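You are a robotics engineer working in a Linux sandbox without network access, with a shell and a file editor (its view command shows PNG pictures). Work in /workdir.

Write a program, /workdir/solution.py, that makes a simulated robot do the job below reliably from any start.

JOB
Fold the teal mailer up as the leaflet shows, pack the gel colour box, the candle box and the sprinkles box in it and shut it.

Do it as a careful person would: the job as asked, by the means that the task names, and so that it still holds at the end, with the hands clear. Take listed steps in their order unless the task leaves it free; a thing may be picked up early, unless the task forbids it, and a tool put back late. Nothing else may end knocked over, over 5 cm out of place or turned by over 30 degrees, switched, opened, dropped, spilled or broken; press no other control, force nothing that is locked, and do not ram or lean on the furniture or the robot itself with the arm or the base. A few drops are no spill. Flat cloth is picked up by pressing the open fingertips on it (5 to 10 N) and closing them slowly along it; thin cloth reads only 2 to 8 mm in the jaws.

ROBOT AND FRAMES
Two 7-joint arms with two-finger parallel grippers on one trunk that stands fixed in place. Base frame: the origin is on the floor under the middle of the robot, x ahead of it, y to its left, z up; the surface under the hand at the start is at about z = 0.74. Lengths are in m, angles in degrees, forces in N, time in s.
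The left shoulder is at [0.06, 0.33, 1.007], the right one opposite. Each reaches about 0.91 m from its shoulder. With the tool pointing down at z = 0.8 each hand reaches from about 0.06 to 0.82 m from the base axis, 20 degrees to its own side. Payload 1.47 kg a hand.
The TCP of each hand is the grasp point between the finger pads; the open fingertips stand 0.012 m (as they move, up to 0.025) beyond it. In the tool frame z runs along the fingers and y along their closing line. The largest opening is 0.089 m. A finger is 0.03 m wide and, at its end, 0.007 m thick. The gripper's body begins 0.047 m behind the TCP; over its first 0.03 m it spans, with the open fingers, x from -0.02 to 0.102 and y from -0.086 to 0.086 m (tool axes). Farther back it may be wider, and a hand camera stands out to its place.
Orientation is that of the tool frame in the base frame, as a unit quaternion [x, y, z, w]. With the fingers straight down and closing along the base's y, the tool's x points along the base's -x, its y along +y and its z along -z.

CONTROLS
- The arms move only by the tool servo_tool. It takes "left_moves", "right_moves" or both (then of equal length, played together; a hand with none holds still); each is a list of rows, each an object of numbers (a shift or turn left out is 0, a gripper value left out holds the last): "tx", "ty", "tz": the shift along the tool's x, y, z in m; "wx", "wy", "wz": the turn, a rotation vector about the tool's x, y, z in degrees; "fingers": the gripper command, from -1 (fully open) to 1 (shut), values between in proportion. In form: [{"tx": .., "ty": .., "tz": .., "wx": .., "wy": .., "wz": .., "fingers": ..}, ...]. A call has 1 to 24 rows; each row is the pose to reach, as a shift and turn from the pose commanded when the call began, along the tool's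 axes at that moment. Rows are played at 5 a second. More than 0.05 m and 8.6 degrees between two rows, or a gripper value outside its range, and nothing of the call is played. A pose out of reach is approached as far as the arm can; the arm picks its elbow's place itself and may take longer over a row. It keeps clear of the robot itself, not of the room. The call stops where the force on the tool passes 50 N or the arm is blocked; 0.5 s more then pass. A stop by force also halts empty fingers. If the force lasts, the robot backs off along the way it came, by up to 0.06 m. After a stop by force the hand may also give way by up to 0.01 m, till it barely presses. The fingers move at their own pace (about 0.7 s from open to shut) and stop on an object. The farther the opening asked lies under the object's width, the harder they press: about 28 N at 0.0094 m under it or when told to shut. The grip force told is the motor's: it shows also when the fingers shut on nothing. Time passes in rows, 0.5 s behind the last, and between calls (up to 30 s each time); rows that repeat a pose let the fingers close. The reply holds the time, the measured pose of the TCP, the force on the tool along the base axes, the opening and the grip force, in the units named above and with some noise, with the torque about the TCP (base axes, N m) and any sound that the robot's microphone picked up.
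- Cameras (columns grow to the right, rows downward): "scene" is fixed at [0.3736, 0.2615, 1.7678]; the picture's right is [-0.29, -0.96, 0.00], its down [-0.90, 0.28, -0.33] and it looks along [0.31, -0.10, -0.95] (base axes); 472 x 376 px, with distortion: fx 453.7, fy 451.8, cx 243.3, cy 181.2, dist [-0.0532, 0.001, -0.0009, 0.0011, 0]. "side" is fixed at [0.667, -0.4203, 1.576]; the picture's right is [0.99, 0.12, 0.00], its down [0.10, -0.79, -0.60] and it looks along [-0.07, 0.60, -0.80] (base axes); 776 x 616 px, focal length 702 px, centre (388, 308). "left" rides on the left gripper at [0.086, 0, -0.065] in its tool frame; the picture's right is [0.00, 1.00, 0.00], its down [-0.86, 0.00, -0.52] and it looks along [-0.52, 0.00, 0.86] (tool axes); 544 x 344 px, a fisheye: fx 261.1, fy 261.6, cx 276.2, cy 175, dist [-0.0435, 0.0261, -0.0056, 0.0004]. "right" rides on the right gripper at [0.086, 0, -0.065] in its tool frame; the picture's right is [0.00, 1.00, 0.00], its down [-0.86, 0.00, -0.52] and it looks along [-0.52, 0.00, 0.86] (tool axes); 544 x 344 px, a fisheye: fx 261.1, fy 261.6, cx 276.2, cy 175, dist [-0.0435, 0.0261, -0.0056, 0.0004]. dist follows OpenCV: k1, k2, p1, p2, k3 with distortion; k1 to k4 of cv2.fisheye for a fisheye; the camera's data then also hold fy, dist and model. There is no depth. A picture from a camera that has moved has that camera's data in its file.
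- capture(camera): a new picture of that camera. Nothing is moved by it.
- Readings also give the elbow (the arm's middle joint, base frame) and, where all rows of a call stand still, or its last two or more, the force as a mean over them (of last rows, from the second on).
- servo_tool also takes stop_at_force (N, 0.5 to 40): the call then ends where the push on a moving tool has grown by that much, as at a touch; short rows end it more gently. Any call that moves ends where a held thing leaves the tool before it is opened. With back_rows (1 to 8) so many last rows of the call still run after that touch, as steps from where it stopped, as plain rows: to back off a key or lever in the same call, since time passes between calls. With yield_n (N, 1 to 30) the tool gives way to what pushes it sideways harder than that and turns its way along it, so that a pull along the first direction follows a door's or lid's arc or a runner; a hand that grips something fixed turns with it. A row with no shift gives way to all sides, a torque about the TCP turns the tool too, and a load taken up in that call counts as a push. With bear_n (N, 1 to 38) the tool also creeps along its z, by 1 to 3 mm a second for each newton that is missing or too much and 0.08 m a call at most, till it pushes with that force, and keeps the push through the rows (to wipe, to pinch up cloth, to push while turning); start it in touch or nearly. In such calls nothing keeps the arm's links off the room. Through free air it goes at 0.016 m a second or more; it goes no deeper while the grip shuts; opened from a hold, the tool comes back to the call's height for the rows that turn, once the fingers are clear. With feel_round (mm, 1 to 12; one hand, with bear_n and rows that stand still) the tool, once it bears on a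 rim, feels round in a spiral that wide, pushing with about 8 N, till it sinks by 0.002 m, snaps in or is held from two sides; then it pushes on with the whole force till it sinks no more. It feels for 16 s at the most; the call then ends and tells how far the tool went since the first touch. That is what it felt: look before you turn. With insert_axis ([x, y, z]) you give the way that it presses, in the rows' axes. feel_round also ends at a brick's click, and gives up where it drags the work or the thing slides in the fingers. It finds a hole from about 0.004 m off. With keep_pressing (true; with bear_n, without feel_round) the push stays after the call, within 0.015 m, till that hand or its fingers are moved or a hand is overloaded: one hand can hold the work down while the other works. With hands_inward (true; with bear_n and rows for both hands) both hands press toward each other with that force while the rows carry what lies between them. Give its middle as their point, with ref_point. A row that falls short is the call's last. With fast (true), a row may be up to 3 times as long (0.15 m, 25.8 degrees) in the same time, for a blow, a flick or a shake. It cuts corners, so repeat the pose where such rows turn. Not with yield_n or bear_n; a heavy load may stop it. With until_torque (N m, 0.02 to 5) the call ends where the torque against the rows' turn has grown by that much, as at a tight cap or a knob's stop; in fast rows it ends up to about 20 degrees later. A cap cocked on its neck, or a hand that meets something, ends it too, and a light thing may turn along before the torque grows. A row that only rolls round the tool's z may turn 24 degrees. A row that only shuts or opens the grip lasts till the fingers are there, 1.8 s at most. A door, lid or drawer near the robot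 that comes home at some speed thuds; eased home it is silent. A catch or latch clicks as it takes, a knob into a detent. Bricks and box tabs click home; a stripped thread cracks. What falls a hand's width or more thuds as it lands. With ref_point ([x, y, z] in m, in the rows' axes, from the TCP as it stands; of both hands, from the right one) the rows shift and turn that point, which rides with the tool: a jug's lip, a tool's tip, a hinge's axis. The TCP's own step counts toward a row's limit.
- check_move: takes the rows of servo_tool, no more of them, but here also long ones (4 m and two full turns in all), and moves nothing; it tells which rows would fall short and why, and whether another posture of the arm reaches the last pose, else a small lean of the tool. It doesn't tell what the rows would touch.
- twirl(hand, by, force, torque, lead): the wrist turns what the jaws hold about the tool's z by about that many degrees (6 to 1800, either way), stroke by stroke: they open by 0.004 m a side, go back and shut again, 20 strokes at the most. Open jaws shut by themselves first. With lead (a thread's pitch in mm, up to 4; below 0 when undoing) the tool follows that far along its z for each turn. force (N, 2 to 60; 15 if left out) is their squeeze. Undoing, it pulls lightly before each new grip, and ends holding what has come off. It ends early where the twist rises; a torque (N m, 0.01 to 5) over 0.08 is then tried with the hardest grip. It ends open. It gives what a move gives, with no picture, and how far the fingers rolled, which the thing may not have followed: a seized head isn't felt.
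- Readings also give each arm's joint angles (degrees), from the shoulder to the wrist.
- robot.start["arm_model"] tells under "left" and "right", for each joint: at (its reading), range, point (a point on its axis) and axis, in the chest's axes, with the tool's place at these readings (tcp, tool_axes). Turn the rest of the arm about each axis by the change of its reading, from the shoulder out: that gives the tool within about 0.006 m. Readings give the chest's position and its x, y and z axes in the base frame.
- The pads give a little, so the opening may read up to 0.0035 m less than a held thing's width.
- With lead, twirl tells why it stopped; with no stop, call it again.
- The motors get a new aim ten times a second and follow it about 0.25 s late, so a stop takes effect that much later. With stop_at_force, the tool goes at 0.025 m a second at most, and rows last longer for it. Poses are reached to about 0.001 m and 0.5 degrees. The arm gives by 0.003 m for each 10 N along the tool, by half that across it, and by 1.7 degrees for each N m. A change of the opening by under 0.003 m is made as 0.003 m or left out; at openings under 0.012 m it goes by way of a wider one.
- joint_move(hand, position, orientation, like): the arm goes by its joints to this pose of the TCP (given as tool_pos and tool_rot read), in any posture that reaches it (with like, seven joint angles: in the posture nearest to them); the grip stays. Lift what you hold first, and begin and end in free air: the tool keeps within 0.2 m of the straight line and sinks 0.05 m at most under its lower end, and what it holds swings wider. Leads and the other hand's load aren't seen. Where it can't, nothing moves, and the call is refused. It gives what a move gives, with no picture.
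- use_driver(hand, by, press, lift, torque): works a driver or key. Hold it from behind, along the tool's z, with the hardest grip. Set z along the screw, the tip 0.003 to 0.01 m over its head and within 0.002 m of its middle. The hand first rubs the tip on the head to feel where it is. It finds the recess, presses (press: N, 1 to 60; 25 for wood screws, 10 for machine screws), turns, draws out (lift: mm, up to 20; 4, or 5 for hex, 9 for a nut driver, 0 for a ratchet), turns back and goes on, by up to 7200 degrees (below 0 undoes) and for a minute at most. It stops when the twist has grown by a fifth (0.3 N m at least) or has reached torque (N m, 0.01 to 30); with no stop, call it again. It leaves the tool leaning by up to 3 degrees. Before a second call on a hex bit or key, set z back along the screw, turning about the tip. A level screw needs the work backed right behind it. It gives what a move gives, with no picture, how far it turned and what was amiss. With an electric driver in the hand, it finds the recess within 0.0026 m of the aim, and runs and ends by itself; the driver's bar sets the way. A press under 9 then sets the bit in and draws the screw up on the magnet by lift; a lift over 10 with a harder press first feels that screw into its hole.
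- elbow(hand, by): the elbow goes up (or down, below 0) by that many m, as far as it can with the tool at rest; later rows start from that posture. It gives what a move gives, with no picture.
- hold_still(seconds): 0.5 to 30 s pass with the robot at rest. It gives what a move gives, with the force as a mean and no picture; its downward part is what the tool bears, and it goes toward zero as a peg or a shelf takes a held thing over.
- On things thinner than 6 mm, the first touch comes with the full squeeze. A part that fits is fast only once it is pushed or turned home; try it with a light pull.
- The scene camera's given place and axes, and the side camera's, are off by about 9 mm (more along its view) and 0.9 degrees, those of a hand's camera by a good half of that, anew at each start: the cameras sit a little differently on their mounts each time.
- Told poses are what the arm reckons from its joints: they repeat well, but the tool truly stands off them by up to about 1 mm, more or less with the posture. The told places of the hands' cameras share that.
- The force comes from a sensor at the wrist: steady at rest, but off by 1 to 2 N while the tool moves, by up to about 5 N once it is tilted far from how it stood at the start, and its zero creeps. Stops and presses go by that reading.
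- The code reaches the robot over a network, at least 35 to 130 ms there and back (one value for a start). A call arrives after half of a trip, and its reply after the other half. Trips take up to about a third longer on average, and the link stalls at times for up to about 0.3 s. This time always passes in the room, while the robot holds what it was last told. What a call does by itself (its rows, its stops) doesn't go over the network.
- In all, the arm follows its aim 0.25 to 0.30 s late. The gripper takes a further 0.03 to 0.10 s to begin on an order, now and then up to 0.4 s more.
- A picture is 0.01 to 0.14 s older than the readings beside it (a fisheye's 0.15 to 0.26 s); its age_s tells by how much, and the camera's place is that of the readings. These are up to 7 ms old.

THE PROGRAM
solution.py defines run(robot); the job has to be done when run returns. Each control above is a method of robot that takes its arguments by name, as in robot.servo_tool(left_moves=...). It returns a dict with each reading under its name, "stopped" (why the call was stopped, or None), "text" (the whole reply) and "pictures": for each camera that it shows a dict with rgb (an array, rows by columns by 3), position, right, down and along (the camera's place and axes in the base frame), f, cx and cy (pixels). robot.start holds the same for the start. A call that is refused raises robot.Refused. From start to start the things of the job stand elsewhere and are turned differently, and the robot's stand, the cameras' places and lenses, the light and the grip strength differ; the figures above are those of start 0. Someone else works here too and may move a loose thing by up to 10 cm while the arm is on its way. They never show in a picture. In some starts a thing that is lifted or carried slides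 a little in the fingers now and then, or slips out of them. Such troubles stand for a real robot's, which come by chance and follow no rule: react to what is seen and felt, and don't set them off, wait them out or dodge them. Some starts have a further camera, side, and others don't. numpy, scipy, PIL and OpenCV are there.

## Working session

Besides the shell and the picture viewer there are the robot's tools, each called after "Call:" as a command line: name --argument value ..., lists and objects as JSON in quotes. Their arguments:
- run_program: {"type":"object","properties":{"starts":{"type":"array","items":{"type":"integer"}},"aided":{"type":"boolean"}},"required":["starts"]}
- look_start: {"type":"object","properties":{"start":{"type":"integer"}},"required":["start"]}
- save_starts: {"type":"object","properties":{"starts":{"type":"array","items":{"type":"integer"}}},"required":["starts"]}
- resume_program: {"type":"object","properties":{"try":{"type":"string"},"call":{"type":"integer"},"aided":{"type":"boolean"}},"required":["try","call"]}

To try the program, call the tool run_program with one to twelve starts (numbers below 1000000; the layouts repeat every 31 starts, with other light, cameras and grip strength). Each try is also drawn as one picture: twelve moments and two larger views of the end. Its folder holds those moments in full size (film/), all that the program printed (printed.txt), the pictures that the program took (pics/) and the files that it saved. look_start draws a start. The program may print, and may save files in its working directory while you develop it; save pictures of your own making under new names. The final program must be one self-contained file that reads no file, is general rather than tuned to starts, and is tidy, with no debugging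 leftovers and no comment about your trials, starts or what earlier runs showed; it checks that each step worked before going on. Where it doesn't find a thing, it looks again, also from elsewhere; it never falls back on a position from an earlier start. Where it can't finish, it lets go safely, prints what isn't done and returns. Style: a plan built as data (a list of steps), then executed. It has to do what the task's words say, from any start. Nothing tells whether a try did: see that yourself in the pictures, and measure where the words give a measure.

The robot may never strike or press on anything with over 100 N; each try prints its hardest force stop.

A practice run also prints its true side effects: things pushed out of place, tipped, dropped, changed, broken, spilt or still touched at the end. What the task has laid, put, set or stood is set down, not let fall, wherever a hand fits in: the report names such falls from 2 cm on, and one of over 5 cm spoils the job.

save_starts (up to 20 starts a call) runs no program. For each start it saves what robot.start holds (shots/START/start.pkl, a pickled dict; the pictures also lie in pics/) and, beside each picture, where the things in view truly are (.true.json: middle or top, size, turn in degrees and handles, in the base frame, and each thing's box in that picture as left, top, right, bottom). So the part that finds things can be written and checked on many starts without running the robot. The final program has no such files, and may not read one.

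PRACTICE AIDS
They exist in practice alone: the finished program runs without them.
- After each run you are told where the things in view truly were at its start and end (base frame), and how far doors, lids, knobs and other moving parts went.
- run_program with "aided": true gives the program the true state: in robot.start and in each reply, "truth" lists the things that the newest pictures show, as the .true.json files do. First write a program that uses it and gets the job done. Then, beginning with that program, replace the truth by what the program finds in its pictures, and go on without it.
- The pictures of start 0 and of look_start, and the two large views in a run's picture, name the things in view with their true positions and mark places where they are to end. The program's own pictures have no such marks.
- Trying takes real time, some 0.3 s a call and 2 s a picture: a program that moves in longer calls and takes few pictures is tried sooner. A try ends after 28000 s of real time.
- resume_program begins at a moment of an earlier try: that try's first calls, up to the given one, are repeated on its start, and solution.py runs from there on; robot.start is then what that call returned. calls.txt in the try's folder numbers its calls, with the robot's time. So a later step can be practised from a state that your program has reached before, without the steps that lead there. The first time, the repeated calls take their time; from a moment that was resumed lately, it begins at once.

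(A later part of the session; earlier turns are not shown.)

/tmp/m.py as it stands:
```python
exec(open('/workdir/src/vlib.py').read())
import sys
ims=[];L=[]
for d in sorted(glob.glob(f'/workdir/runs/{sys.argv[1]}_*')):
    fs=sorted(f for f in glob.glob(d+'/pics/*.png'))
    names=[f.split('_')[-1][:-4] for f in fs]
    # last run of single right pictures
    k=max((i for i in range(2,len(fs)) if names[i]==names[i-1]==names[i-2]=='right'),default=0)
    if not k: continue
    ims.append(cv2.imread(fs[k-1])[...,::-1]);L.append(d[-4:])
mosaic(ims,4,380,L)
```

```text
truly, at the end (base frame, m): teal mailer middle [0.478, 0.141, 0.741], turned -90.0 degrees; gel colour box middle [0.475, 0.203, 0.752], turned 1.0 degrees; teal mailer inside top [0.482, 0.141, 0.743], turned -90.0 degrees; candle box middle [0.474, 0.084, 0.752], turned 1.0 degrees; sprinkles box middle [0.478, 0.142, 0.753], turned -1.0 degrees; teal mailer left wall top middle [0.477, 0.247, 0.81], turned to 84.0 degrees (shut 90.0, open 0.0); teal mailer left outer wall middle [0.477, 0.25, 0.776], turned to 89.6 degrees (shut 90.0, open 0.0); teal mailer left inner wall middle [0.477, 0.243, 0.777], turned to 95.4 degrees (shut 90.0, open 0.0); teal mailer left lid wing middle [0.477, 0.239, 0.782], turned to 89.1 degrees (shut 90.0, open 0.0); teal mailer left front ear middle [0.44, 0.246, 0.775], turned to 89.6 degrees (shut 90.0, open 0.0); teal mailer left back ear middle [0.513, 0.247, 0.774], turned to 89.6 degrees (shut 90.0, open 0.0); teal mailer lid middle [0.478, 0.141, 0.807], turned to 90.8 degrees (shut 90.0, open 0.0); teal mailer back wall middle [0.544, 0.142, 0.776], turned to 91.1 degrees (shut 90.0, open 0.0); teal mailer tuck flap middle [0.414, 0.141, 0.775], turned to 88.9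 degrees (shut 90.0, open 0.0); teal mailer front wall middle [0.411, 0.141, 0.775], turned to 89.2 degrees (shut 90.0, open 0.0); teal mailer right wall top middle [0.479, 0.036, 0.81], turned to 84.3 degrees (shut 90.0, open 0.0)
truly, parts that move: teal mailer right front ear turns from 90 (shut) to 0 (open) degrees: -0 at the start, -0.8 to 160 on the way, 89.6 at the end; teal mailer front wall turns from 90 (shut) to 0 (open) degrees: 0 at the start, 0 to 134.6 on the way, 89.2 at the end; teal mailer right outer wall turns from 90 (shut) to 0 (open) degrees: 0 at the start, -0.5 to 90.4 on the way, 89.6 at the end; teal mailer right wall top turns from 90 (shut) to 0 (open) degrees: 0 at the start, 0 to 89.8 on the way, 84.3 at the end; teal mailer right inner wall turns from 90 (shut) to 0 (open) degrees: 0 at the start, 0 to 134.4 on the way, 95 at the end; teal mailer left front ear turns from 90 (shut) to 0 (open) degrees: -0 at the start, -0.7 to 156.3 on the way, 89.6 at the end; teal mailer right back ear turns from 90 (shut) to 0 (open) degrees: 0 at the start, 0 to 158.9 on the way, 89.6 at the end; teal mailer back wall turns from 90 (shut) to 0 (open) degrees: -0 at the start, -1.7 to 126.5 on the way, 91.1 at the end
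The mailer is folded, packed and shut.

start 1055: the program ran to its end; ended at 735 s after 434 calls; force stops 0; side effects: none; picture: runs/075_start1055/film.png
truly, at the start (base frame, m): teal mailer middle [0.585, 0.175, 0.741], turned -6.0 degrees; gel colour box middle [0.556, -0.24, 0.757], turned 171.0 degrees; teal mailer inside top [0.586, 0.179, 0.743], turned -6.0 degrees; candle box middle [0.591, -0.06, 0.757], turned 172.0 degrees; sprinkles box middle [0.574, -0.15, 0.758], turned 165.0 degrees; teal mailer left outer wall middle [0.443, 0.191, 0.741], turned to -0.0 degrees (shut 90.0, open 0.0); teal mailer left wall top middle [0.406, 0.194, 0.741], turned to 0.0 degrees (shut 90.0, open 0.0); teal mailer left inner wall middle [0.37, 0.198, 0.741], turned to -0.0 degrees (shut 90.0, open 0.0); teal mailer left front ear middle [0.44, 0.091, 0.741], turned to -0.0 degrees (shut 90.0, open 0.0); teal mailer left back ear middle [0.462, 0.288, 0.741], turned to 0.0 degrees (shut 90.0, open 0.0); teal mailer front wall middle [0.574, 0.076, 0.741], turned to 0.0 degrees (shut 90.0, open 0.0); teal mailer back wall middle [0.596, 0.275, 0.741], turned to -0.0 degrees (shut 90.0, open 0.0); teal mailer left lid wing middle [0.485, 0.388, 0.741], turned to 0.0 degrees (shut 90.0, open 0.0); black slate board middle [0.574, -0.15, 0.744], turned 169.0 degrees; teal mailer lid middle [0.606, 0.374, 0.741], turned to 0.0 degrees (shut 90.0, open 0.0); teal mailer right outer wall middle [0.727, 0.16, 0.741], turned to 0.0 degrees (shut 90.0, open 0.0)
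truly, at the end (base frame, m): teal mailer middle [0.476, 0.131, 0.741], turned -90.0 degrees; gel colour box middle [0.475, 0.191, 0.752], turned -180.0 degrees; teal mailer inside top [0.48, 0.131, 0.743], turned -90.0 degrees; candle box middle [0.479, 0.068, 0.752], turned -179.0 degrees; sprinkles box middle [0.479, 0.129, 0.753], turned 180.0 degrees; teal mailer left wall top middle [0.476, 0.237, 0.81], turned to 87.7 degrees (shut 90.0, open 0.0); teal mailer left outer wall middle [0.476, 0.24, 0.776], turned to 89.6 degrees (shut 90.0, open 0.0); teal mailer left inner wall middle [0.476, 0.233, 0.776], turned to 91.7 degrees (shut 90.0, open 0.0); teal mailer left lid wing middle [0.476, 0.229, 0.782], turned to 89.1 degrees (shut 90.0, open 0.0); teal mailer left back ear middle [0.512, 0.237, 0.774], turned to 89.6 degrees (shut 90.0, open 0.0); teal mailer left front ear middle [0.439, 0.237, 0.775], turned to 89.6 degrees (shut 90.0, open 0.0); teal mailer lid middle [0.476, 0.131, 0.807], turned to 90.8 degrees (shut 90.0, open 0.0); teal mailer back wall middle [0.542, 0.132, 0.776], turned to 91.1 degrees (shut 90.0, open 0.0); teal mailer tuck flap middle [0.412, 0.131, 0.775], turned to 88.9 degrees (shut 90.0, open 0.0); teal mailer front wall middle [0.409, 0.131, 0.775], turned to 89.2 degrees (shut 90.0, open 0.0); teal mailer right wall top middle [0.476, 0.026, 0.81], turned to 85.4 degrees (shut 90.0, open 0.0)
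truly, parts that move: teal mailer left outer wall turns from 90 (shut) to 0 (open) degrees: -0 at the start, -0 to 90.4 on the way, 89.6 at the end; teal mailer left wall top turns from 90 (shut) to 0 (open) degrees: 0 at the start, -2.5 to 89.4 on the way, 87.7 at the end; teal mailer left inner wall turns from 90 (shut) to 0 (open) degrees: -0 at the start, -0.9 to 134.5 on the way, 91.7 at the end; teal mailer left front ear turns from 90 (shut) to 0 (open) degrees: -0 at the start, -1.3 to 157.7 on the way, 89.6 at the end; teal mailer left back ear turns from 90 (shut) to 0 (open) degrees: 0 at the start, -1.2 to 159.3 on the way, 89.6 at the end; teal mailer front wall turns from 90 (shut) to 0 (open) degrees: 0 at the start, 0 to 134.9 on the way, 89.2 at the end; teal mailer back wall turns from 90 (shut) to 0 (open) degrees: -0 at the start, -1.6 to 120.1 on the way, 91.1 at the end; teal mailer left lid wing turns from 90 (shut) to 0 (open) degrees: 0 at the start, -0.7 to 150.3 on the way, 89.1 at the end
The mailer is folded, packed and shut.

start 1056: the program ran to its end; ended at 693 s after 421 calls; force stops 0; side effects: none; picture: runs/075_start1056/film.png
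truly, at the start (base frame, m): teal mailer middle [0.521, 0.13, 0.741], turned -68.0 degrees; gel colour box middle [0.479, -0.227, 0.757], turned -12.0 degrees; teal mailer inside top [0.525, 0.131, 0.743], turned -68.0 degrees; candle box middle [0.434, -0.406, 0.757], turned -11.0 degrees; sprinkles box middle [0.457, -0.316, 0.758], turned -18.0 degrees; teal mailer front wall middle [0.428, 0.092, 0.741], turned to 0.0 degrees (shut 90.0, open 0.0); teal mailer left front ear middle [0.378, 0.218, 0.741], turned to -0.0 degrees (shut 90.0, open 0.0); teal mailer right front ear middle [0.48, -0.033, 0.741], turned to -0.0 degrees (shut 90.0, open 0.0); black slate board middle [0.457, -0.316, 0.744], turned -14.0 degrees; teal mailer left outer wall middle [0.467, 0.262, 0.741], turned to 0.0 degrees (shut 90.0, open 0.0); teal mailer right outer wall middle [0.574, -0.002, 0.741], turned to 0.0 degrees (shut 90.0, open 0.0); teal mailer back wall middle [0.614, 0.167, 0.741], turned to -0.0 degrees (shut 90.0, open 0.0); teal mailer left wall top middle [0.453, 0.296, 0.741], turned to 0.0 degrees (shut 90.0, open 0.0); teal mailer right wall top middle [0.588, -0.037, 0.741], turned to 0.0 degrees (shut 90.0, open 0.0); teal mailer left back ear middle [0.562, 0.292, 0.741], turned to 0.0 degrees (shut 90.0, open 0.0); teal mailer right back ear middle [0.663, 0.042, 0.741], turned to 0.0 degrees (shut 90.0, open 0.0)
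truly, at the end (base frame, m): teal mailer middle [0.479, 0.133, 0.741], turned -89.0 degrees; gel colour box middle [0.475, 0.194, 0.752], turned 2.0 degrees; teal mailer inside top [0.483, 0.133, 0.743], turned -89.0 degrees; candle box middle [0.476, 0.067, 0.752], turned -179.0 degrees; sprinkles box middle [0.477, 0.13, 0.753], turned 1.0 degrees; teal mailer left wall top middle [0.478, 0.238, 0.81], turned to 87.6 degrees (shut 90.0, open 0.0); teal mailer left outer wall middle [0.478, 0.241, 0.776], turned to 89.6 degrees (shut 90.0, open 0.0); teal mailer left inner wall middle [0.478, 0.234, 0.776], turned to 91.8 degrees (shut 90.0, open 0.0); teal mailer left lid wing middle [0.478, 0.23, 0.782], turned to 89.8 degrees (shut 90.0, open 0.0); teal mailer left back ear middle [0.513, 0.238, 0.774], turned to 89.6 degrees (shut 90.0, open 0.0); teal mailer left front ear middle [0.441, 0.237, 0.775], turned to 89.6 degrees (shut 90.0, open 0.0); teal mailer lid middle [0.479, 0.133, 0.807], turned to 90.9 degrees (shut 90.0, open 0.0); teal mailer back wall middle [0.545, 0.133, 0.776], turned to 91.1 degrees (shut 90.0, open 0.0); teal mailer tuck flap middle [0.415, 0.132, 0.774], turned to 88.8 degrees (shut 90.0, open 0.0); teal mailer front wall middle [0.412, 0.132, 0.775], turned to 89.2 degrees (shut 90.0, open 0.0); teal mailer right wall top middle [0.48, 0.027, 0.81], turned to 85.7 degrees (shut 90.0, open 0.0)
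truly, parts that move: teal mailer front wall turns from 90 (shut) to 0 (open) degrees: 0 at the start, 0 to 134.8 on the way, 89.2 at the end; teal mailer left front ear turns from 90 (shut) to 0 (open) degrees: -0 at the start, -1.2 to 154.9 on the way, 89.6 at the end; teal mailer right front ear turns from 90 (shut) to 0 (open) degrees: -0 at the start, -1.2 to 158.1 on the way, 89.6 at the end; teal mailer left outer wall turns from 90 (shut) to 0 (open) degrees: 0 at the start, 0 to 90.4 on the way, 89.6 at the end; teal mailer right outer wall turns from 90 (shut) to 0 (open) degrees: 0 at the start, -0.4 to 90.5 on the way, 89.6 at the end; teal mailer back wall turns from 90 (shut) to 0 (open) degrees: -0 at the start, -1.6 to 127.3 on the way, 91.1 at the end; teal mailer left wall top turns from 90 (shut) to 0 (open) degrees: 0 at the start, -3.5 to 89.7 on the way, 87.6 at the end; teal mailer right wall top turns from 90 (shut) to 0 (open) degrees: 0 at the start, -0.1 to 89.8 on the way, 85.7 at the end
The mailer is folded, packed and shut.

start 1057: the program ran to its end; ended at 695 s after 422 calls; force stops 0; side effects: none; picture: runs/075_start1057/film.png
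truly, at the start (base frame, m): teal mailer middle [0.445, 0.16, 0.741], turned -67.0 degrees; gel colour box middle [0.504, -0.36, 0.757], turned -161.0 degrees; teal mailer inside top [0.449, 0.161, 0.743], turned -67.0 degrees; candle box middle [0.451, -0.184, 0.757], turned -160.0 degrees; sprinkles box middle [0.477, -0.272, 0.758], turned -167.0 degrees; teal mailer lid middle [0.628, 0.239, 0.741], turned to 0.0 degrees (shut 90.0, open 0.0); teal mailer back wall middle [0.537, 0.2, 0.741], turned to -0.0 degrees (shut 90.0, open 0.0); teal mailer tuck flap middle [0.716, 0.277, 0.741], turned to -0.0 degrees (shut 90.0, open 0.0); teal mailer right lid wing middle [0.678, 0.127, 0.741], turned to 0.0 degrees (shut 90.0, open 0.0); teal mailer left lid wing middle [0.581, 0.352, 0.741], turned to 0.0 degrees (shut 90.0, open 0.0); teal mailer right back ear middle [0.59, 0.075, 0.741], turned to 0.0 degrees (shut 90.0, open 0.0); teal mailer left back ear middle [0.483, 0.323, 0.741], turned to 0.0 degrees (shut 90.0, open 0.0); teal mailer right outer wall middle [0.502, 0.029, 0.741], turned to 0.0 degrees (shut 90.0, open 0.0); black slate board middle [0.477, -0.272, 0.744], turned -163.0 degrees; teal mailer left outer wall middle [0.389, 0.29, 0.741], turned to 0.0 degrees (shut 90.0, open 0.0); mailer leaflet middle [0.93, 0.157, 0.873], turned -101.0 degrees
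truly, at the end (base frame, m): teal mailer middle [0.48, 0.131, 0.741], turned -89.0 degrees; gel colour box middle [0.481, 0.191, 0.752], turned 0.0 degrees; teal mailer inside top [0.484, 0.131, 0.743], turned -89.0 degrees; sprinkles box middle [0.48, 0.129, 0.753], turned 1.0 degrees; teal mailer left wall top middle [0.479, 0.236, 0.81], turned to 88.0 degrees (shut 90.0, open 0.0); teal mailer left outer wall middle [0.479, 0.239, 0.776], turned to 89.6 degrees (shut 90.0, open 0.0); teal mailer left inner wall middle [0.479, 0.232, 0.776], turned to 91.4 degrees (shut 90.0, open 0.0); teal mailer left lid wing middle [0.479, 0.227, 0.782], turned to 90.5 degrees (shut 90.0, open 0.0); teal mailer left back ear middle [0.515, 0.236, 0.774], turned to 89.6 degrees (shut 90.0, open 0.0); teal mailer left front ear middle [0.442, 0.235, 0.775], turned to 89.6 degrees (shut 90.0, open 0.0); teal mailer lid middle [0.481, 0.131, 0.807], turned to 90.8 degrees (shut 90.0, open 0.0); teal mailer back wall middle [0.546, 0.132, 0.776], turned to 91.1 degrees (shut 90.0, open 0.0); teal mailer tuck flap middle [0.417, 0.13, 0.775], turned to 88.9 degrees (shut 90.0, open 0.0); teal mailer front wall middle [0.414, 0.13, 0.775], turned to 89.2 degrees (shut 90.0, open 0.0); teal mailer right wall top middle [0.482, 0.025, 0.81], turned to 85.2 degrees (shut 90.0, open 0.0); black slate board middle [0.477, -0.272, 0.744], turned -163.0 degrees
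truly, parts that move: teal mailer lid turns from 90 (shut) to 0 (open) degrees: 0 at the start, -25 to 90.9 on the way, 90.8 at the end; teal mailer back wall turns from 90 (shut) to 0 (open) degrees: -0 at the start, -1.6 to 125.1 on the way, 91.1 at the end; teal mailer tuck flap turns from 90 (shut) to 0 (open) degrees: -0 at the start, -3.2 to 142 on the way, 88.9 at the end; teal mailer right lid wing turns from 90 (shut) to 0 (open) degrees: 0 at the start, -1.5 to 158.7 on the way, 94 at the end; teal mailer left lid wing turns from 90 (shut) to 0 (open) degrees: 0 at the start, -0.1 to 152.7 on the way, 90.5 at the end; teal mailer right back ear turns from 90 (shut) to 0 (open) degrees: 0 at the start, 0 to 160.4 on the way, 89.6 at the end; teal mailer left back ear turns from 90 (shut) to 0 (open) degrees: 0 at the start, -1.5 to 159 on the way, 89.6 at the end; teal mailer right outer wall turns from 90 (shut) to 0 (open) degrees: 0 at the start, -0.5 to 90.4 on the way, 89.6 at the end
The mailer is folded, packed and shut.

start 1058: the program ran to its end; ended at 709 s after 422 calls; force stops 0; side effects: none; picture: runs/075_start1058/film.png
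truly, at the start (base frame, m): teal mailer middle [0.445, 0.205, 0.741], turned -101.0 degrees; gel colour box middle [0.556, -0.211, 0.757], turned -92.0 degrees; teal mailer inside top [0.449, 0.204, 0.743], turned -101.0 degrees; candle box middle [0.373, -0.198, 0.757], turned -91.0 degrees; sprinkles box middle [0.465, -0.204, 0.758], turned -98.0 degrees; teal mailer back wall middle [0.544, 0.186, 0.741], turned to -0.0 degrees (shut 90.0, open 0.0); teal mailer left outer wall middle [0.472, 0.345, 0.741], turned to 0.0 degrees (shut 90.0, open 0.0); teal mailer left back ear middle [0.568, 0.319, 0.741], turned to 0.0 degrees (shut 90.0, open 0.0); teal mailer front wall middle [0.347, 0.224, 0.741], turned to 0.0 degrees (shut 90.0, open 0.0); teal mailer lid middle [0.641, 0.168, 0.741], turned to 0.0 degrees (shut 90.0, open 0.0); teal mailer left wall top middle [0.479, 0.382, 0.741], turned to 0.0 degrees (shut 90.0, open 0.0); teal mailer right back ear middle [0.517, 0.054, 0.741], turned to 0.0 degrees (shut 90.0, open 0.0); teal mailer right outer wall middle [0.418, 0.065, 0.741], turned to 0.0 degrees (shut 90.0, open 0.0); teal mailer left front ear middle [0.373, 0.356, 0.741], turned to -0.0 degrees (shut 90.0, open 0.0); teal mailer left lid wing middle [0.665, 0.288, 0.741], turned to 0.0 degrees (shut 90.0, open 0.0); teal mailer left inner wall middle [0.486, 0.418, 0.741], turned to 0.0 degrees (shut 90.0, open 0.0)
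truly, at the end (base frame, m): teal mailer middle [0.479, 0.132, 0.741], turned -90.0 degrees; gel colour box middle [0.481, 0.19, 0.752], turned 1.0 degrees; teal mailer inside top [0.483, 0.132, 0.743], turned -90.0 degrees; candle box middle [0.481, 0.068, 0.752], turned 1.0 degrees; sprinkles box middle [0.479, 0.128, 0.753], turned -1.0 degrees; teal mailer left wall top middle [0.479, 0.237, 0.81], turned to 87.8 degrees (shut 90.0, open 0.0); teal mailer left outer wall middle [0.479, 0.24, 0.776], turned to 89.6 degrees (shut 90.0, open 0.0); teal mailer left inner wall middle [0.479, 0.233, 0.776], turned to 91.6 degrees (shut 90.0, open 0.0); teal mailer left lid wing middle [0.479, 0.229, 0.782], turned to 89.1 degrees (shut 90.0, open 0.0); teal mailer left front ear middle [0.442, 0.237, 0.775], turned to 89.6 degrees (shut 90.0, open 0.0); teal mailer left back ear middle [0.515, 0.237, 0.774], turned to 89.6 degrees (shut 90.0, open 0.0); teal mailer lid middle [0.48, 0.132, 0.807], turned to 90.7 degrees (shut 90.0, open 0.0); black slate board middle [0.465, -0.204, 0.744], turned -94.0 degrees; teal mailer tuck flap middle [0.415, 0.132, 0.775], turned to 89.0 degrees (shut 90.0, open 0.0); teal mailer back wall middle [0.545, 0.132, 0.776], turned to 91.1 degrees (shut 90.0, open 0.0); teal mailer front wall middle [0.412, 0.132, 0.775], turned to 89.2 degrees (shut 90.0, open 0.0)
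truly, parts that move: teal mailer back wall turns from 90 (shut) to 0 (open) degrees: -0 at the start, -1.6 to 126.7 on the way, 91.1 at the end; teal mailer left outer wall turns from 90 (shut) to 0 (open) degrees: 0 at the start, 0 to 90.4 on the way, 89.6 at the end; teal mailer left back ear turns from 90 (shut) to 0 (open) degrees: 0 at the start, 0 to 158.4 on the way, 89.6 at the end; teal mailer front wall turns from 90 (shut) to 0 (open) degrees: 0 at the start, 0 to 135.1 on the way, 89.2 at the end; teal mailer lid turns from 90 (shut) to 0 (open) degrees: 0 at the start, -26.8 to 90.9 on the way, 90.7 at the end; teal mailer left wall top turns from 90 (shut) to 0 (open) degrees: 0 at the start, -0.1 to 89.7 on the way, 87.8 at the end; teal mailer right back ear turns from 90 (shut) to 0 (open) degrees: 0 at the start, 0 to 160.9 on the way, 89.6 at the end; teal mailer right outer wall turns from 90 (shut) to 0 (open) degrees: 0 at the start, -0.3 to 90.4 on the way, 89.6 at the end
The mailer is folded, packed and shut.

start 1059: the program ran to its end; ended at 715 s after 425 calls; force stops 0; side effects: none; picture: runs/075_start1059/film.png
truly, at the start (base frame, m): teal mailer middle [0.456, 0.206, 0.741], turned -71.0 degrees; gel colour box middle [0.369, -0.178, 0.757], turned 103.0 degrees; teal mailer inside top [0.459, 0.208, 0.743], turned -71.0 degrees; candle box middle [0.55, -0.145, 0.757], turned 104.0 degrees; sprinkles box middle [0.459, -0.162, 0.758], turned 97.0 degrees; black slate board middle [0.459, -0.162, 0.744], turned 101.0 degrees; teal mailer front wall middle [0.361, 0.173, 0.741], turned to 0.0 degrees (shut 90.0, open 0.0); teal mailer right outer wall middle [0.503, 0.072, 0.741], turned to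 0.0 degrees (shut 90.0, open 0.0); teal mailer right front ear middle [0.407, 0.046, 0.741], turned to -0.0 degrees (shut 90.0, open 0.0); teal mailer back wall middle [0.55, 0.24, 0.741], turned to -0.0 degrees (shut 90.0, open 0.0); teal mailer right wall top middle [0.515, 0.037, 0.741], turned to 0.0 degrees (shut 90.0, open 0.0); teal mailer right inner wall middle [0.528, 0.002, 0.741], turned to 0.0 degrees (shut 90.0, open 0.0); teal mailer right back ear middle [0.594, 0.112, 0.741], turned to 0.0 degrees (shut 90.0, open 0.0); teal mailer left outer wall middle [0.408, 0.341, 0.741], turned to 0.0 degrees (shut 90.0, open 0.0); teal mailer left front ear middle [0.317, 0.3, 0.741], turned to -0.0 degrees (shut 90.0, open 0.0); teal mailer left back ear middle [0.504, 0.367, 0.741], turned to 0.0 degrees (shut 90.0, open 0.0)
truly, at the end (base frame, m): teal mailer middle [0.481, 0.15, 0.741], turned -91.0 degrees; gel colour box middle [0.486, 0.208, 0.752], turned 179.0 degrees; candle box middle [0.485, 0.087, 0.752], turned -179.0 degrees; sprinkles box middle [0.482, 0.147, 0.753], turned 179.0 degrees; teal mailer left wall top middle [0.483, 0.255, 0.81], turned to 82.3 degrees (shut 90.0, open 0.0); teal mailer left outer wall middle [0.483, 0.259, 0.776], turned to 89.6 degrees (shut 90.0, open 0.0); teal mailer left inner wall middle [0.483, 0.252, 0.777], turned to 97.1 degrees (shut 90.0, open 0.0); teal mailer left lid wing middle [0.483, 0.247, 0.782], turned to 90.6 degrees (shut 90.0, open 0.0); teal mailer left front ear middle [0.446, 0.256, 0.775], turned to 89.6 degrees (shut 90.0, open 0.0); teal mailer left back ear middle [0.518, 0.255, 0.774], turned to 89.6 degrees (shut 90.0, open 0.0); teal mailer lid middle [0.482, 0.15, 0.807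], turned to 90.7 degrees (shut 90.0, open 0.0); black slate board middle [0.459, -0.162, 0.744], turned 101.0 degrees; teal mailer back wall middle [0.547, 0.149, 0.776], turned to 91.1 degrees (shut 90.0, open 0.0); teal mailer tuck flap middle [0.417, 0.151, 0.775], turned to 88.9 degrees (shut 90.0, open 0.0); teal mailer front wall middle [0.414, 0.151, 0.775], turned to 89.2 degrees (shut 90.0, open 0.0); teal mailer right wall top middle [0.48, 0.045, 0.81], turned to 83.8 degrees (shut 90.0, open 0.0)
truly, parts that move: teal mailer front wall turns from 90 (shut) to 0 (open) degrees: 0 at the start, 0 to 135.1 on the way, 89.2 at the end; teal mailer right outer wall turns from 90 (shut) to 0 (open) degrees: 0 at the start, -0.4 to 90.5 on the way, 89.6 at the end; teal mailer right front ear turns from 90 (shut) to 0 (open) degrees: -0 at the start, -1.9 to 158.8 on the way, 89.6 at the end; teal mailer back wall turns from 90 (shut) to 0 (open) degrees: -0 at the start, -1.6 to 126.4 on the way, 91.1 at the end; teal mailer right wall top turns from 90 (shut) to 0 (open) degrees: 0 at the start, 0 to 87.7 on the way, 83.8 at the end; teal mailer right inner wall turns from 90 (shut) to 0 (open) degrees: 0 at the start, 0 to 137.1 on the way, 95.6 at the end; teal mailer right back ear turns from 90 (shut) to 0 (open) degrees: 0 at the start, 0 to 160.9 on the way, 89.6 at the end; teal mailer left outer wall turns from 90 (shut) to 0 (open) degrees: 0 at the start, 0 to 90.5 on the way, 89.6 at the end
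The mailer is folded, packed and shut.

start 1060: the program ran to its end; ended at 677 s after 426 calls; force stops 0; side effects: none; picture: runs/075_start1060/film.png
truly, at the start (base frame, m): teal mailer middle [0.469, 0.14, 0.741], turned -74.0 degrees; gel colour box middle [0.395, -0.226, 0.757], turned 101.0 degrees; teal mailer inside top [0.473, 0.141, 0.743], turned -74.0 degrees; candle box middle [0.577, -0.199, 0.757], turned 102.0 degrees; sprinkles box middle [0.486, -0.212, 0.758], turned 95.0 degrees; black slate board middle [0.486, -0.212, 0.744], turned 99.0 degrees; teal mailer front wall middle [0.373, 0.112, 0.741], turned to 0.0 degrees (shut 90.0, open 0.0); teal mailer right outer wall middle [0.509, 0.003, 0.741], turned to 0.0 degrees (shut 90.0, open 0.0); teal mailer right front ear middle [0.412, -0.017, 0.741], turned to -0.0 degrees (shut 90.0, open 0.0); teal mailer back wall middle [0.566, 0.169, 0.741], turned to -0.0 degrees (shut 90.0, open 0.0); teal mailer right wall top middle [0.52, -0.032, 0.741], turned to 0.0 degrees (shut 90.0, open 0.0); teal mailer right back ear middle [0.602, 0.039, 0.741], turned to 0.0 degrees (shut 90.0, open 0.0); teal mailer left outer wall middle [0.429, 0.277, 0.741], turned to 0.0 degrees (shut 90.0, open 0.0); teal mailer left front ear middle [0.336, 0.242, 0.741], turned to -0.0 degrees (shut 90.0, open 0.0); teal mailer right inner wall middle [0.53, -0.068, 0.741], turned to 0.0 degrees (shut 90.0, open 0.0); teal mailer left back ear middle [0.526, 0.298, 0.741], turned to 0.0 degrees (shut 90.0, open 0.0)
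truly, at the end (base frame, m): teal mailer middle [0.478, 0.13, 0.741], turned -90.0 degrees; gel colour box middle [0.475, 0.191, 0.752], turned -180.0 degrees; teal mailer inside top [0.482, 0.13, 0.743], turned -90.0 degrees; candle box middle [0.475, 0.069, 0.752], turned 177.0 degrees; sprinkles box middle [0.475, 0.129, 0.753], turned 179.0 degrees; teal mailer left wall top middle [0.478, 0.235, 0.81], turned to 88.1 degrees (shut 90.0, open 0.0); teal mailer left outer wall middle [0.478, 0.239, 0.776], turned to 89.6 degrees (shut 90.0, open 0.0); teal mailer left inner wall middle [0.478, 0.232, 0.776], turned to 91.3 degrees (shut 90.0, open 0.0); teal mailer left lid wing middle [0.478, 0.227, 0.782], turned to 91.0 degrees (shut 90.0, open 0.0); teal mailer left front ear middle [0.441, 0.235, 0.775], turned to 89.6 degrees (shut 90.0, open 0.0); teal mailer left back ear middle [0.514, 0.235, 0.774], turned to 89.6 degrees (shut 90.0, open 0.0); teal mailer lid middle [0.478, 0.13, 0.807], turned to 90.9 degrees (shut 90.0, open 0.0); black slate board middle [0.486, -0.212, 0.744], turned 99.0 degrees; teal mailer tuck flap middle [0.414, 0.13, 0.774], turned to 88.8 degrees (shut 90.0, open 0.0); teal mailer back wall middle [0.544, 0.13, 0.776], turned to 91.1 degrees (shut 90.0, open 0.0); teal mailer front wall middle [0.411, 0.13, 0.775], turned to 89.2 degrees (shut 90.0, open 0.0)
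truly, parts that move: teal mailer front wall turns from 90 (shut) to 0 (open) degrees: 0 at the start, 0 to 135 on the way, 89.2 at the end; teal mailer right outer wall turns from 90 (shut) to 0 (open) degrees: 0 at the start, -0.4 to 90.4 on the way, 89.6 at the end; teal mailer right front ear turns from 90 (shut) to 0 (open) degrees: -0 at the start, -1.5 to 157.6 on the way, 89.6 at the end; teal mailer back wall turns from 90 (shut) to 0 (open) degrees: -0 at the start, -1.6 to 126.1 on the way, 91.1 at the end; teal mailer right wall top turns from 90 (shut) to 0 (open) degrees: 0 at the start, 0 to 92.4 on the way, 87.7 at the end; teal mailer right back ear turns from 90 (shut) to 0 (open) degrees: 0 at the start, 0 to 159.9 on the way, 89.6 at the end; teal mailer left outer wall turns from 90 (shut) to 0 (open) degrees: 0 at the start, 0 to 90.4 on the way, 89.6 at the end; teal mailer left front ear turns from 90 (shut) to 0 (open) degrees: -0 at the start, -1.5 to 155.5 on the way, 89.6 at the end
The mailer is folded, packed and shut.
```

```bash
cd /workdir; python3 /tmp/m.py 075; cp v/a.png v/trays075.png; cat runs/075_*/printed.txt | sort | uniq -c; ls runs/075_start1057/film; cmp solution.py final_v4.py && echo same
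```

```text
     12 The mailer is folded, packed and shut.
00_0s.png
01_46s.png
02_99s.png
03_202s.png
04_268s.png
05_358s.png
06_438s.png
07_500s.png
08_540s.png
09_609s.png
10_667s.png
11_695s.png
same
```

View /workdir/v/trays075.png

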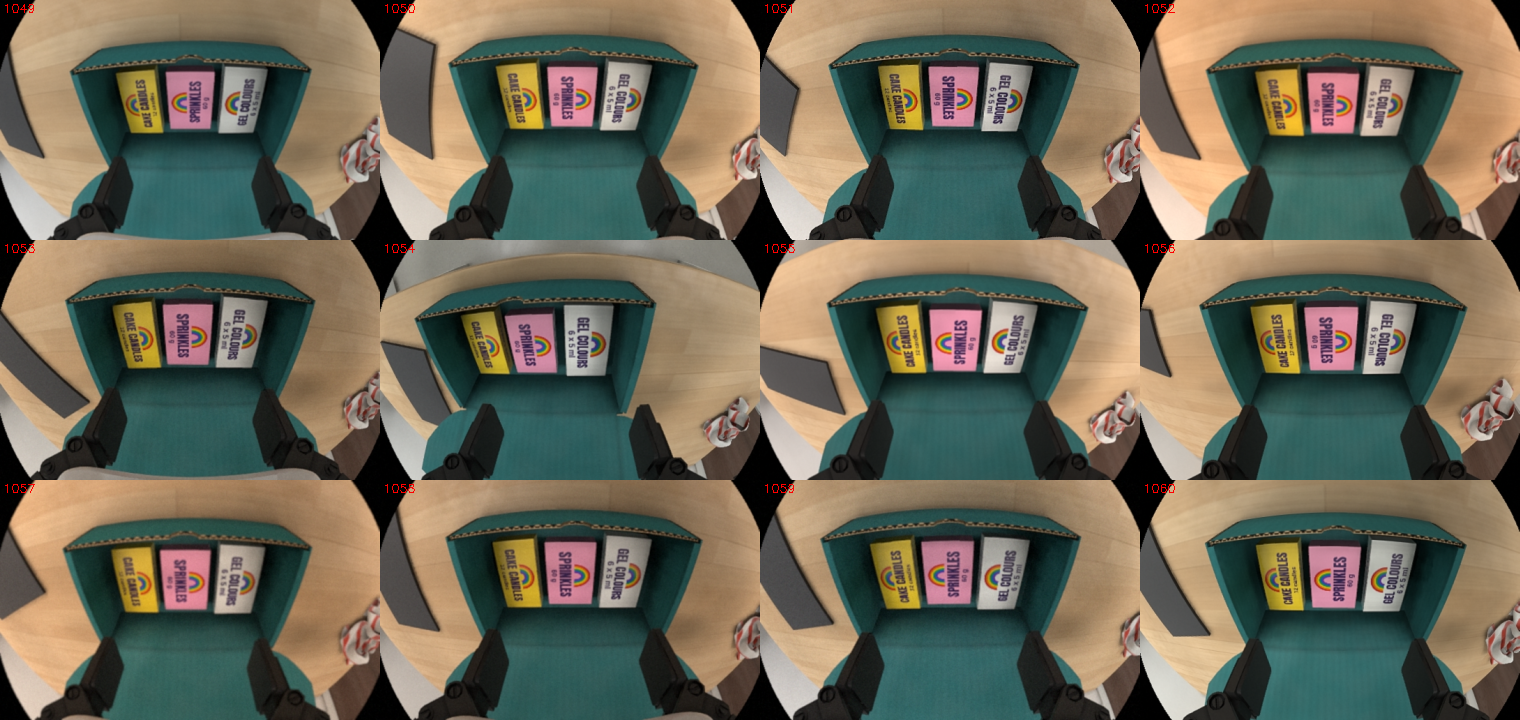

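View /workdir/runs/075_start1057/film.png

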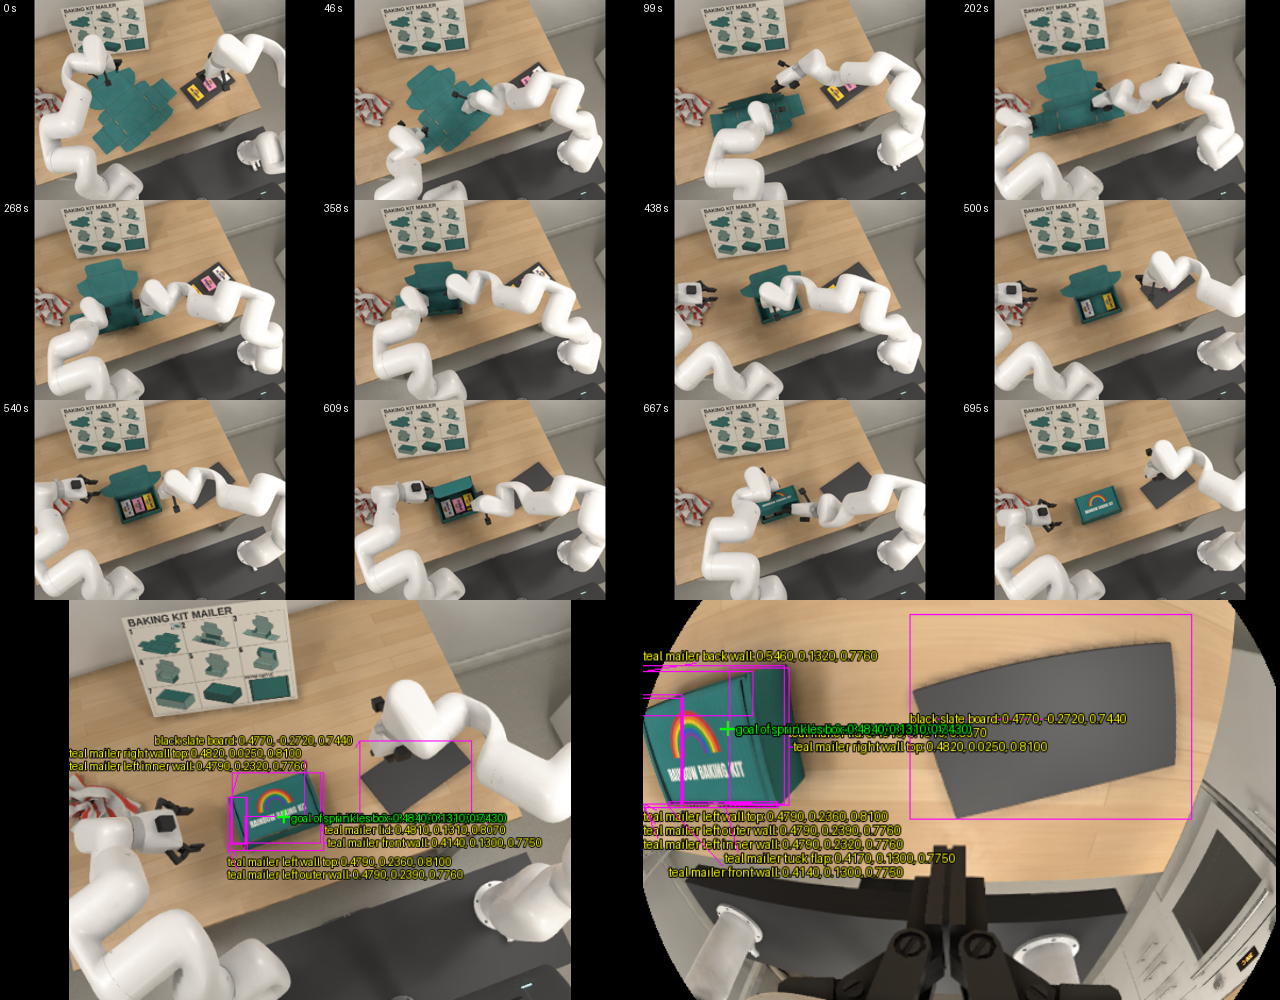

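Call:
run_program --starts '[1061,1062,1063,1064,1065,1066,1067,1068,1069,1070,1071,1072]'

```text
start 1061: the program ran to its end; ended at 721 s after 448 calls; force stops 0; side effects: none; picture: runs/076_start1061/film.png
truly, at the start (base frame, m): teal mailer middle [0.449, 0.255, 0.741], turned -73.0 degrees; gel colour box middle [0.557, -0.107, 0.757], turned -76.0 degrees; teal mailer inside top [0.453, 0.256, 0.743], turned -73.0 degrees; candle box middle [0.377, -0.145, 0.757], turned -75.0 degrees; sprinkles box middle [0.467, -0.126, 0.758], turned -82.0 degrees; teal mailer front wall middle [0.353, 0.225, 0.741], turned to 0.0 degrees (shut 90.0, open 0.0); teal mailer right front ear middle [0.393, 0.097, 0.741], turned to -0.0 degrees (shut 90.0, open 0.0); teal mailer right outer wall middle [0.491, 0.118, 0.741], turned to 0.0 degrees (shut 90.0, open 0.0); teal mailer back wall middle [0.545, 0.284, 0.741], turned to -0.0 degrees (shut 90.0, open 0.0); teal mailer right wall top middle [0.501, 0.083, 0.741], turned to 0.0 degrees (shut 90.0, open 0.0); teal mailer left front ear middle [0.315, 0.355, 0.741], turned to -0.0 degrees (shut 90.0, open 0.0); teal mailer left outer wall middle [0.407, 0.391, 0.741], turned to 0.0 degrees (shut 90.0, open 0.0); teal mailer right back ear middle [0.583, 0.155, 0.741], turned to 0.0 degrees (shut 90.0, open 0.0); black slate board middle [0.467, -0.126, 0.744], turned -78.0 degrees; teal mailer right inner wall middle [0.512, 0.047, 0.741], turned to 0.0 degrees (shut 90.0, open 0.0); teal mailer left wall top middle [0.396, 0.427, 0.741], turned to 0.0 degrees (shut 90.0, open 0.0)
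truly, at the end (base frame, m): teal mailer middle [0.48, 0.13, 0.741], turned -89.0 degrees; gel colour box middle [0.482, 0.19, 0.752], turned 1.0 degrees; teal mailer inside top [0.484, 0.13, 0.743], turned -89.0 degrees; candle box middle [0.484, 0.071, 0.752], turned 2.0 degrees; sprinkles box middle [0.48, 0.127, 0.753], turned 1.0 degrees; teal mailer left wall top middle [0.478, 0.235, 0.81], turned to 81.6 degrees (shut 90.0, open 0.0); teal mailer left outer wall middle [0.478, 0.239, 0.776], turned to 89.7 degrees (shut 90.0, open 0.0); teal mailer left inner wall middle [0.478, 0.231, 0.777], turned to 97.7 degrees (shut 90.0, open 0.0); teal mailer left lid wing middle [0.478, 0.227, 0.782], turned to 91.1 degrees (shut 90.0, open 0.0); teal mailer left back ear middle [0.514, 0.236, 0.774], turned to 89.6 degrees (shut 90.0, open 0.0); teal mailer left front ear middle [0.441, 0.234, 0.775], turned to 89.6 degrees (shut 90.0, open 0.0); teal mailer lid middle [0.48, 0.13, 0.807], turned to 90.8 degrees (shut 90.0, open 0.0); black slate board middle [0.467, -0.126, 0.744], turned -78.0 degrees; teal mailer back wall middle [0.546, 0.131, 0.776], turned to 91.1 degrees (shut 90.0, open 0.0); teal mailer tuck flap middle [0.416, 0.129, 0.774], turned to 88.8 degrees (shut 90.0, open 0.0); teal mailer front wall middle [0.413, 0.129, 0.775], turned to 89.2 degrees (shut 90.0, open 0.0)
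truly, parts that move: teal mailer front wall turns from 90 (shut) to 0 (open) degrees: 0 at the start, 0 to 134.8 on the way, 89.2 at the end; teal mailer right front ear turns from 90 (shut) to 0 (open) degrees: -0 at the start, -1.1 to 159.9 on the way, 89.6 at the end; teal mailer right outer wall turns from 90 (shut) to 0 (open) degrees: 0 at the start, -0.4 to 90.5 on the way, 89.6 at the end; teal mailer back wall turns from 90 (shut) to 0 (open) degrees: -0 at the start, -1.6 to 125.2 on the way, 91.1 at the end; teal mailer right wall top turns from 90 (shut) to 0 (open) degrees: 0 at the start, 0 to 89.7 on the way, 84.9 at the end; teal mailer left front ear turns from 90 (shut) to 0 (open) degrees: -0 at the start, -1.1 to 155.9 on the way, 89.6 at the end; teal mailer left outer wall turns from 90 (shut) to 0 (open) degrees: 0 at the start, 0 to 90.5 on the way, 89.7 at the end; teal mailer right back ear turns from 90 (shut) to 0 (open) degrees: 0 at the start, 0 to 158.8 on the way, 89.6 at the end
The mailer is folded, packed and shut.

start 1062: the program ran to its end; ended at 721 s after 432 calls; force stops 0; side effects: none; picture: runs/076_start1062/film.png
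truly, at the start (base frame, m): teal mailer middle [0.562, 0.147, 0.741], turned -19.0 degrees; gel colour box middle [0.422, -0.238, 0.757], turned 86.0 degrees; teal mailer inside top [0.564, 0.151, 0.743], turned -19.0 degrees; candle box middle [0.605, -0.258, 0.757], turned 87.0 degrees; sprinkles box middle [0.513, -0.248, 0.758], turned 80.0 degrees; teal mailer left front ear middle [0.403, 0.097, 0.741], turned to -0.0 degrees (shut 90.0, open 0.0); teal mailer front wall middle [0.53, 0.053, 0.741], turned to 0.0 degrees (shut 90.0, open 0.0); teal mailer left outer wall middle [0.428, 0.194, 0.741], turned to 0.0 degrees (shut 90.0, open 0.0); teal mailer left wall top middle [0.392, 0.206, 0.741], turned to 0.0 degrees (shut 90.0, open 0.0); teal mailer left inner wall middle [0.358, 0.218, 0.741], turned to 0.0 degrees (shut 90.0, open 0.0); teal mailer left back ear middle [0.467, 0.285, 0.741], turned to 0.0 degrees (shut 90.0, open 0.0); teal mailer back wall middle [0.595, 0.243, 0.741], turned to -0.0 degrees (shut 90.0, open 0.0); teal mailer right front ear middle [0.658, 0.01, 0.741], turned to -0.0 degrees (shut 90.0, open 0.0); teal mailer right outer wall middle [0.697, 0.101, 0.741], turned to 0.0 degrees (shut 90.0, open 0.0); black slate board middle [0.513, -0.248, 0.744], turned 84.0 degrees; teal mailer right wall top middle [0.733, 0.089, 0.741], turned to 0.0 degrees (shut 90.0, open 0.0)
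truly, at the end (base frame, m): teal mailer middle [0.48, 0.131, 0.741], turned -90.0 degrees; gel colour box middle [0.479, 0.192, 0.752], turned 180.0 degrees; teal mailer inside top [0.484, 0.131, 0.743], turned -90.0 degrees; candle box middle [0.48, 0.065, 0.752], turned -179.0 degrees; sprinkles box middle [0.477, 0.129, 0.753], turned -180.0 degrees; teal mailer left wall top middle [0.48, 0.236, 0.81], turned to 85.9 degrees (shut 90.0, open 0.0); teal mailer left outer wall middle [0.48, 0.24, 0.776], turned to 89.6 degrees (shut 90.0, open 0.0); teal mailer left inner wall middle [0.48, 0.233, 0.776], turned to 93.5 degrees (shut 90.0, open 0.0); teal mailer left lid wing middle [0.48, 0.229, 0.782], turned to 89.1 degrees (shut 90.0, open 0.0); teal mailer left front ear middle [0.443, 0.236, 0.775], turned to 89.6 degrees (shut 90.0, open 0.0); teal mailer left back ear middle [0.515, 0.236, 0.774], turned to 89.6 degrees (shut 90.0, open 0.0); teal mailer lid middle [0.48, 0.131, 0.807], turned to 90.8 degrees (shut 90.0, open 0.0); teal mailer tuck flap middle [0.416, 0.131, 0.774], turned to 88.8 degrees (shut 90.0, open 0.0); teal mailer back wall middle [0.545, 0.131, 0.776], turned to 91.1 degrees (shut 90.0, open 0.0); teal mailer front wall middle [0.413, 0.131, 0.775], turned to 89.2 degrees (shut 90.0, open 0.0); teal mailer right wall top middle [0.48, 0.026, 0.81], turned to 85.6 degrees (shut 90.0, open 0.0)
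truly, parts that move: teal mailer left front ear turns from 90 (shut) to 0 (open) degrees: -0 at the start, -1.4 to 156.2 on the way, 89.6 at the end; teal mailer front wall turns from 90 (shut) to 0 (open) degrees: 0 at the start, 0 to 134.9 on the way, 89.2 at the end; teal mailer left outer wall turns from 90 (shut) to 0 (open) degrees: 0 at the start, 0 to 90.4 on the way, 89.6 at the end; teal mailer left wall top turns from 90 (shut) to 0 (open) degrees: 0 at the start, -1.1 to 87.3 on the way, 85.9 at the end; teal mailer left inner wall turns from 90 (shut) to 0 (open) degrees: 0 at the start, 0 to 132.5 on the way, 93.5 at the end; teal mailer left back ear turns from 90 (shut) to 0 (open) degrees: 0 at the start, -1.7 to 163.7 on the way, 89.6 at the end; teal mailer back wall turns from 90 (shut) to 0 (open) degrees: -0 at the start, -1.6 to 119.8 on the way, 91.1 at the end; teal mailer right front ear turns from 90 (shut) to 0 (open) degrees: -0 at the start, -1.4 to 159.1 on the way, 89.6 at the end
The mailer is folded, packed and shut.

start 1063: the program ran to its end; ended at 710 s after 446 calls; force stops 0; side effects: none; picture: runs/076_start1063/film.png
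truly, at the start (base frame, m): teal mailer middle [0.578, 0.257, 0.741], turned -79.0 degrees; gel colour box middle [0.604, -0.089, 0.757], turned -87.0 degrees; teal mailer inside top [0.582, 0.258, 0.743], turned -79.0 degrees; candle box middle [0.42, -0.091, 0.757], turned -86.0 degrees; sprinkles box middle [0.512, -0.09, 0.758], turned -93.0 degrees; black slate board middle [0.512, -0.09, 0.744], turned -89.0 degrees; teal mailer right front ear middle [0.506, 0.106, 0.741], turned to -0.0 degrees (shut 90.0, open 0.0); teal mailer right inner wall middle [0.619, 0.044, 0.741], turned to 0.0 degrees (shut 90.0, open 0.0); teal mailer front wall middle [0.479, 0.238, 0.741], turned to 0.0 degrees (shut 90.0, open 0.0); teal mailer right wall top middle [0.612, 0.08, 0.741], turned to 0.0 degrees (shut 90.0, open 0.0); teal mailer left front ear middle [0.455, 0.371, 0.741], turned to -0.0 degrees (shut 90.0, open 0.0); teal mailer right outer wall middle [0.605, 0.117, 0.741], turned to 0.0 degrees (shut 90.0, open 0.0); teal mailer left outer wall middle [0.551, 0.397, 0.741], turned to 0.0 degrees (shut 90.0, open 0.0); teal mailer left wall top middle [0.544, 0.434, 0.741], turned to 0.0 degrees (shut 90.0, open 0.0); teal mailer left inner wall middle [0.537, 0.47, 0.741], turned to 0.0 degrees (shut 90.0, open 0.0); teal mailer back wall middle [0.677, 0.276, 0.741], turned to -0.0 degrees (shut 90.0, open 0.0)
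truly, at the end (base frame, m): teal mailer middle [0.472, 0.128, 0.741], turned -90.0 degrees; gel colour box middle [0.467, 0.187, 0.752], turned 0.0 degrees; teal mailer inside top [0.476, 0.128, 0.743], turned -90.0 degrees; candle box middle [0.471, 0.069, 0.752], turned 2.0 degrees; sprinkles box middle [0.47, 0.126, 0.753], turned 0.0 degrees; teal mailer left wall top middle [0.471, 0.233, 0.81], turned to 88.2 degrees (shut 90.0, open 0.0); teal mailer left outer wall middle [0.471, 0.237, 0.776], turned to 89.6 degrees (shut 90.0, open 0.0); teal mailer left inner wall middle [0.471, 0.23, 0.776], turned to 91.2 degrees (shut 90.0, open 0.0); teal mailer left back ear middle [0.507, 0.234, 0.774], turned to 89.6 degrees (shut 90.0, open 0.0); teal mailer left lid wing middle [0.471, 0.225, 0.782], turned to 89.6 degrees (shut 90.0, open 0.0); teal mailer left front ear middle [0.434, 0.233, 0.775], turned to 89.6 degrees (shut 90.0, open 0.0); teal mailer lid middle [0.472, 0.128, 0.807], turned to 90.7 degrees (shut 90.0, open 0.0); teal mailer back wall middle [0.538, 0.129, 0.776], turned to 91.1 degrees (shut 90.0, open 0.0); teal mailer tuck flap middle [0.408, 0.128, 0.775], turned to 88.9 degrees (shut 90.0, open 0.0); teal mailer front wall middle [0.405, 0.128, 0.775], turned to 89.2 degrees (shut 90.0, open 0.0); black slate board middle [0.512, -0.09, 0.744], turned -89.0 degrees
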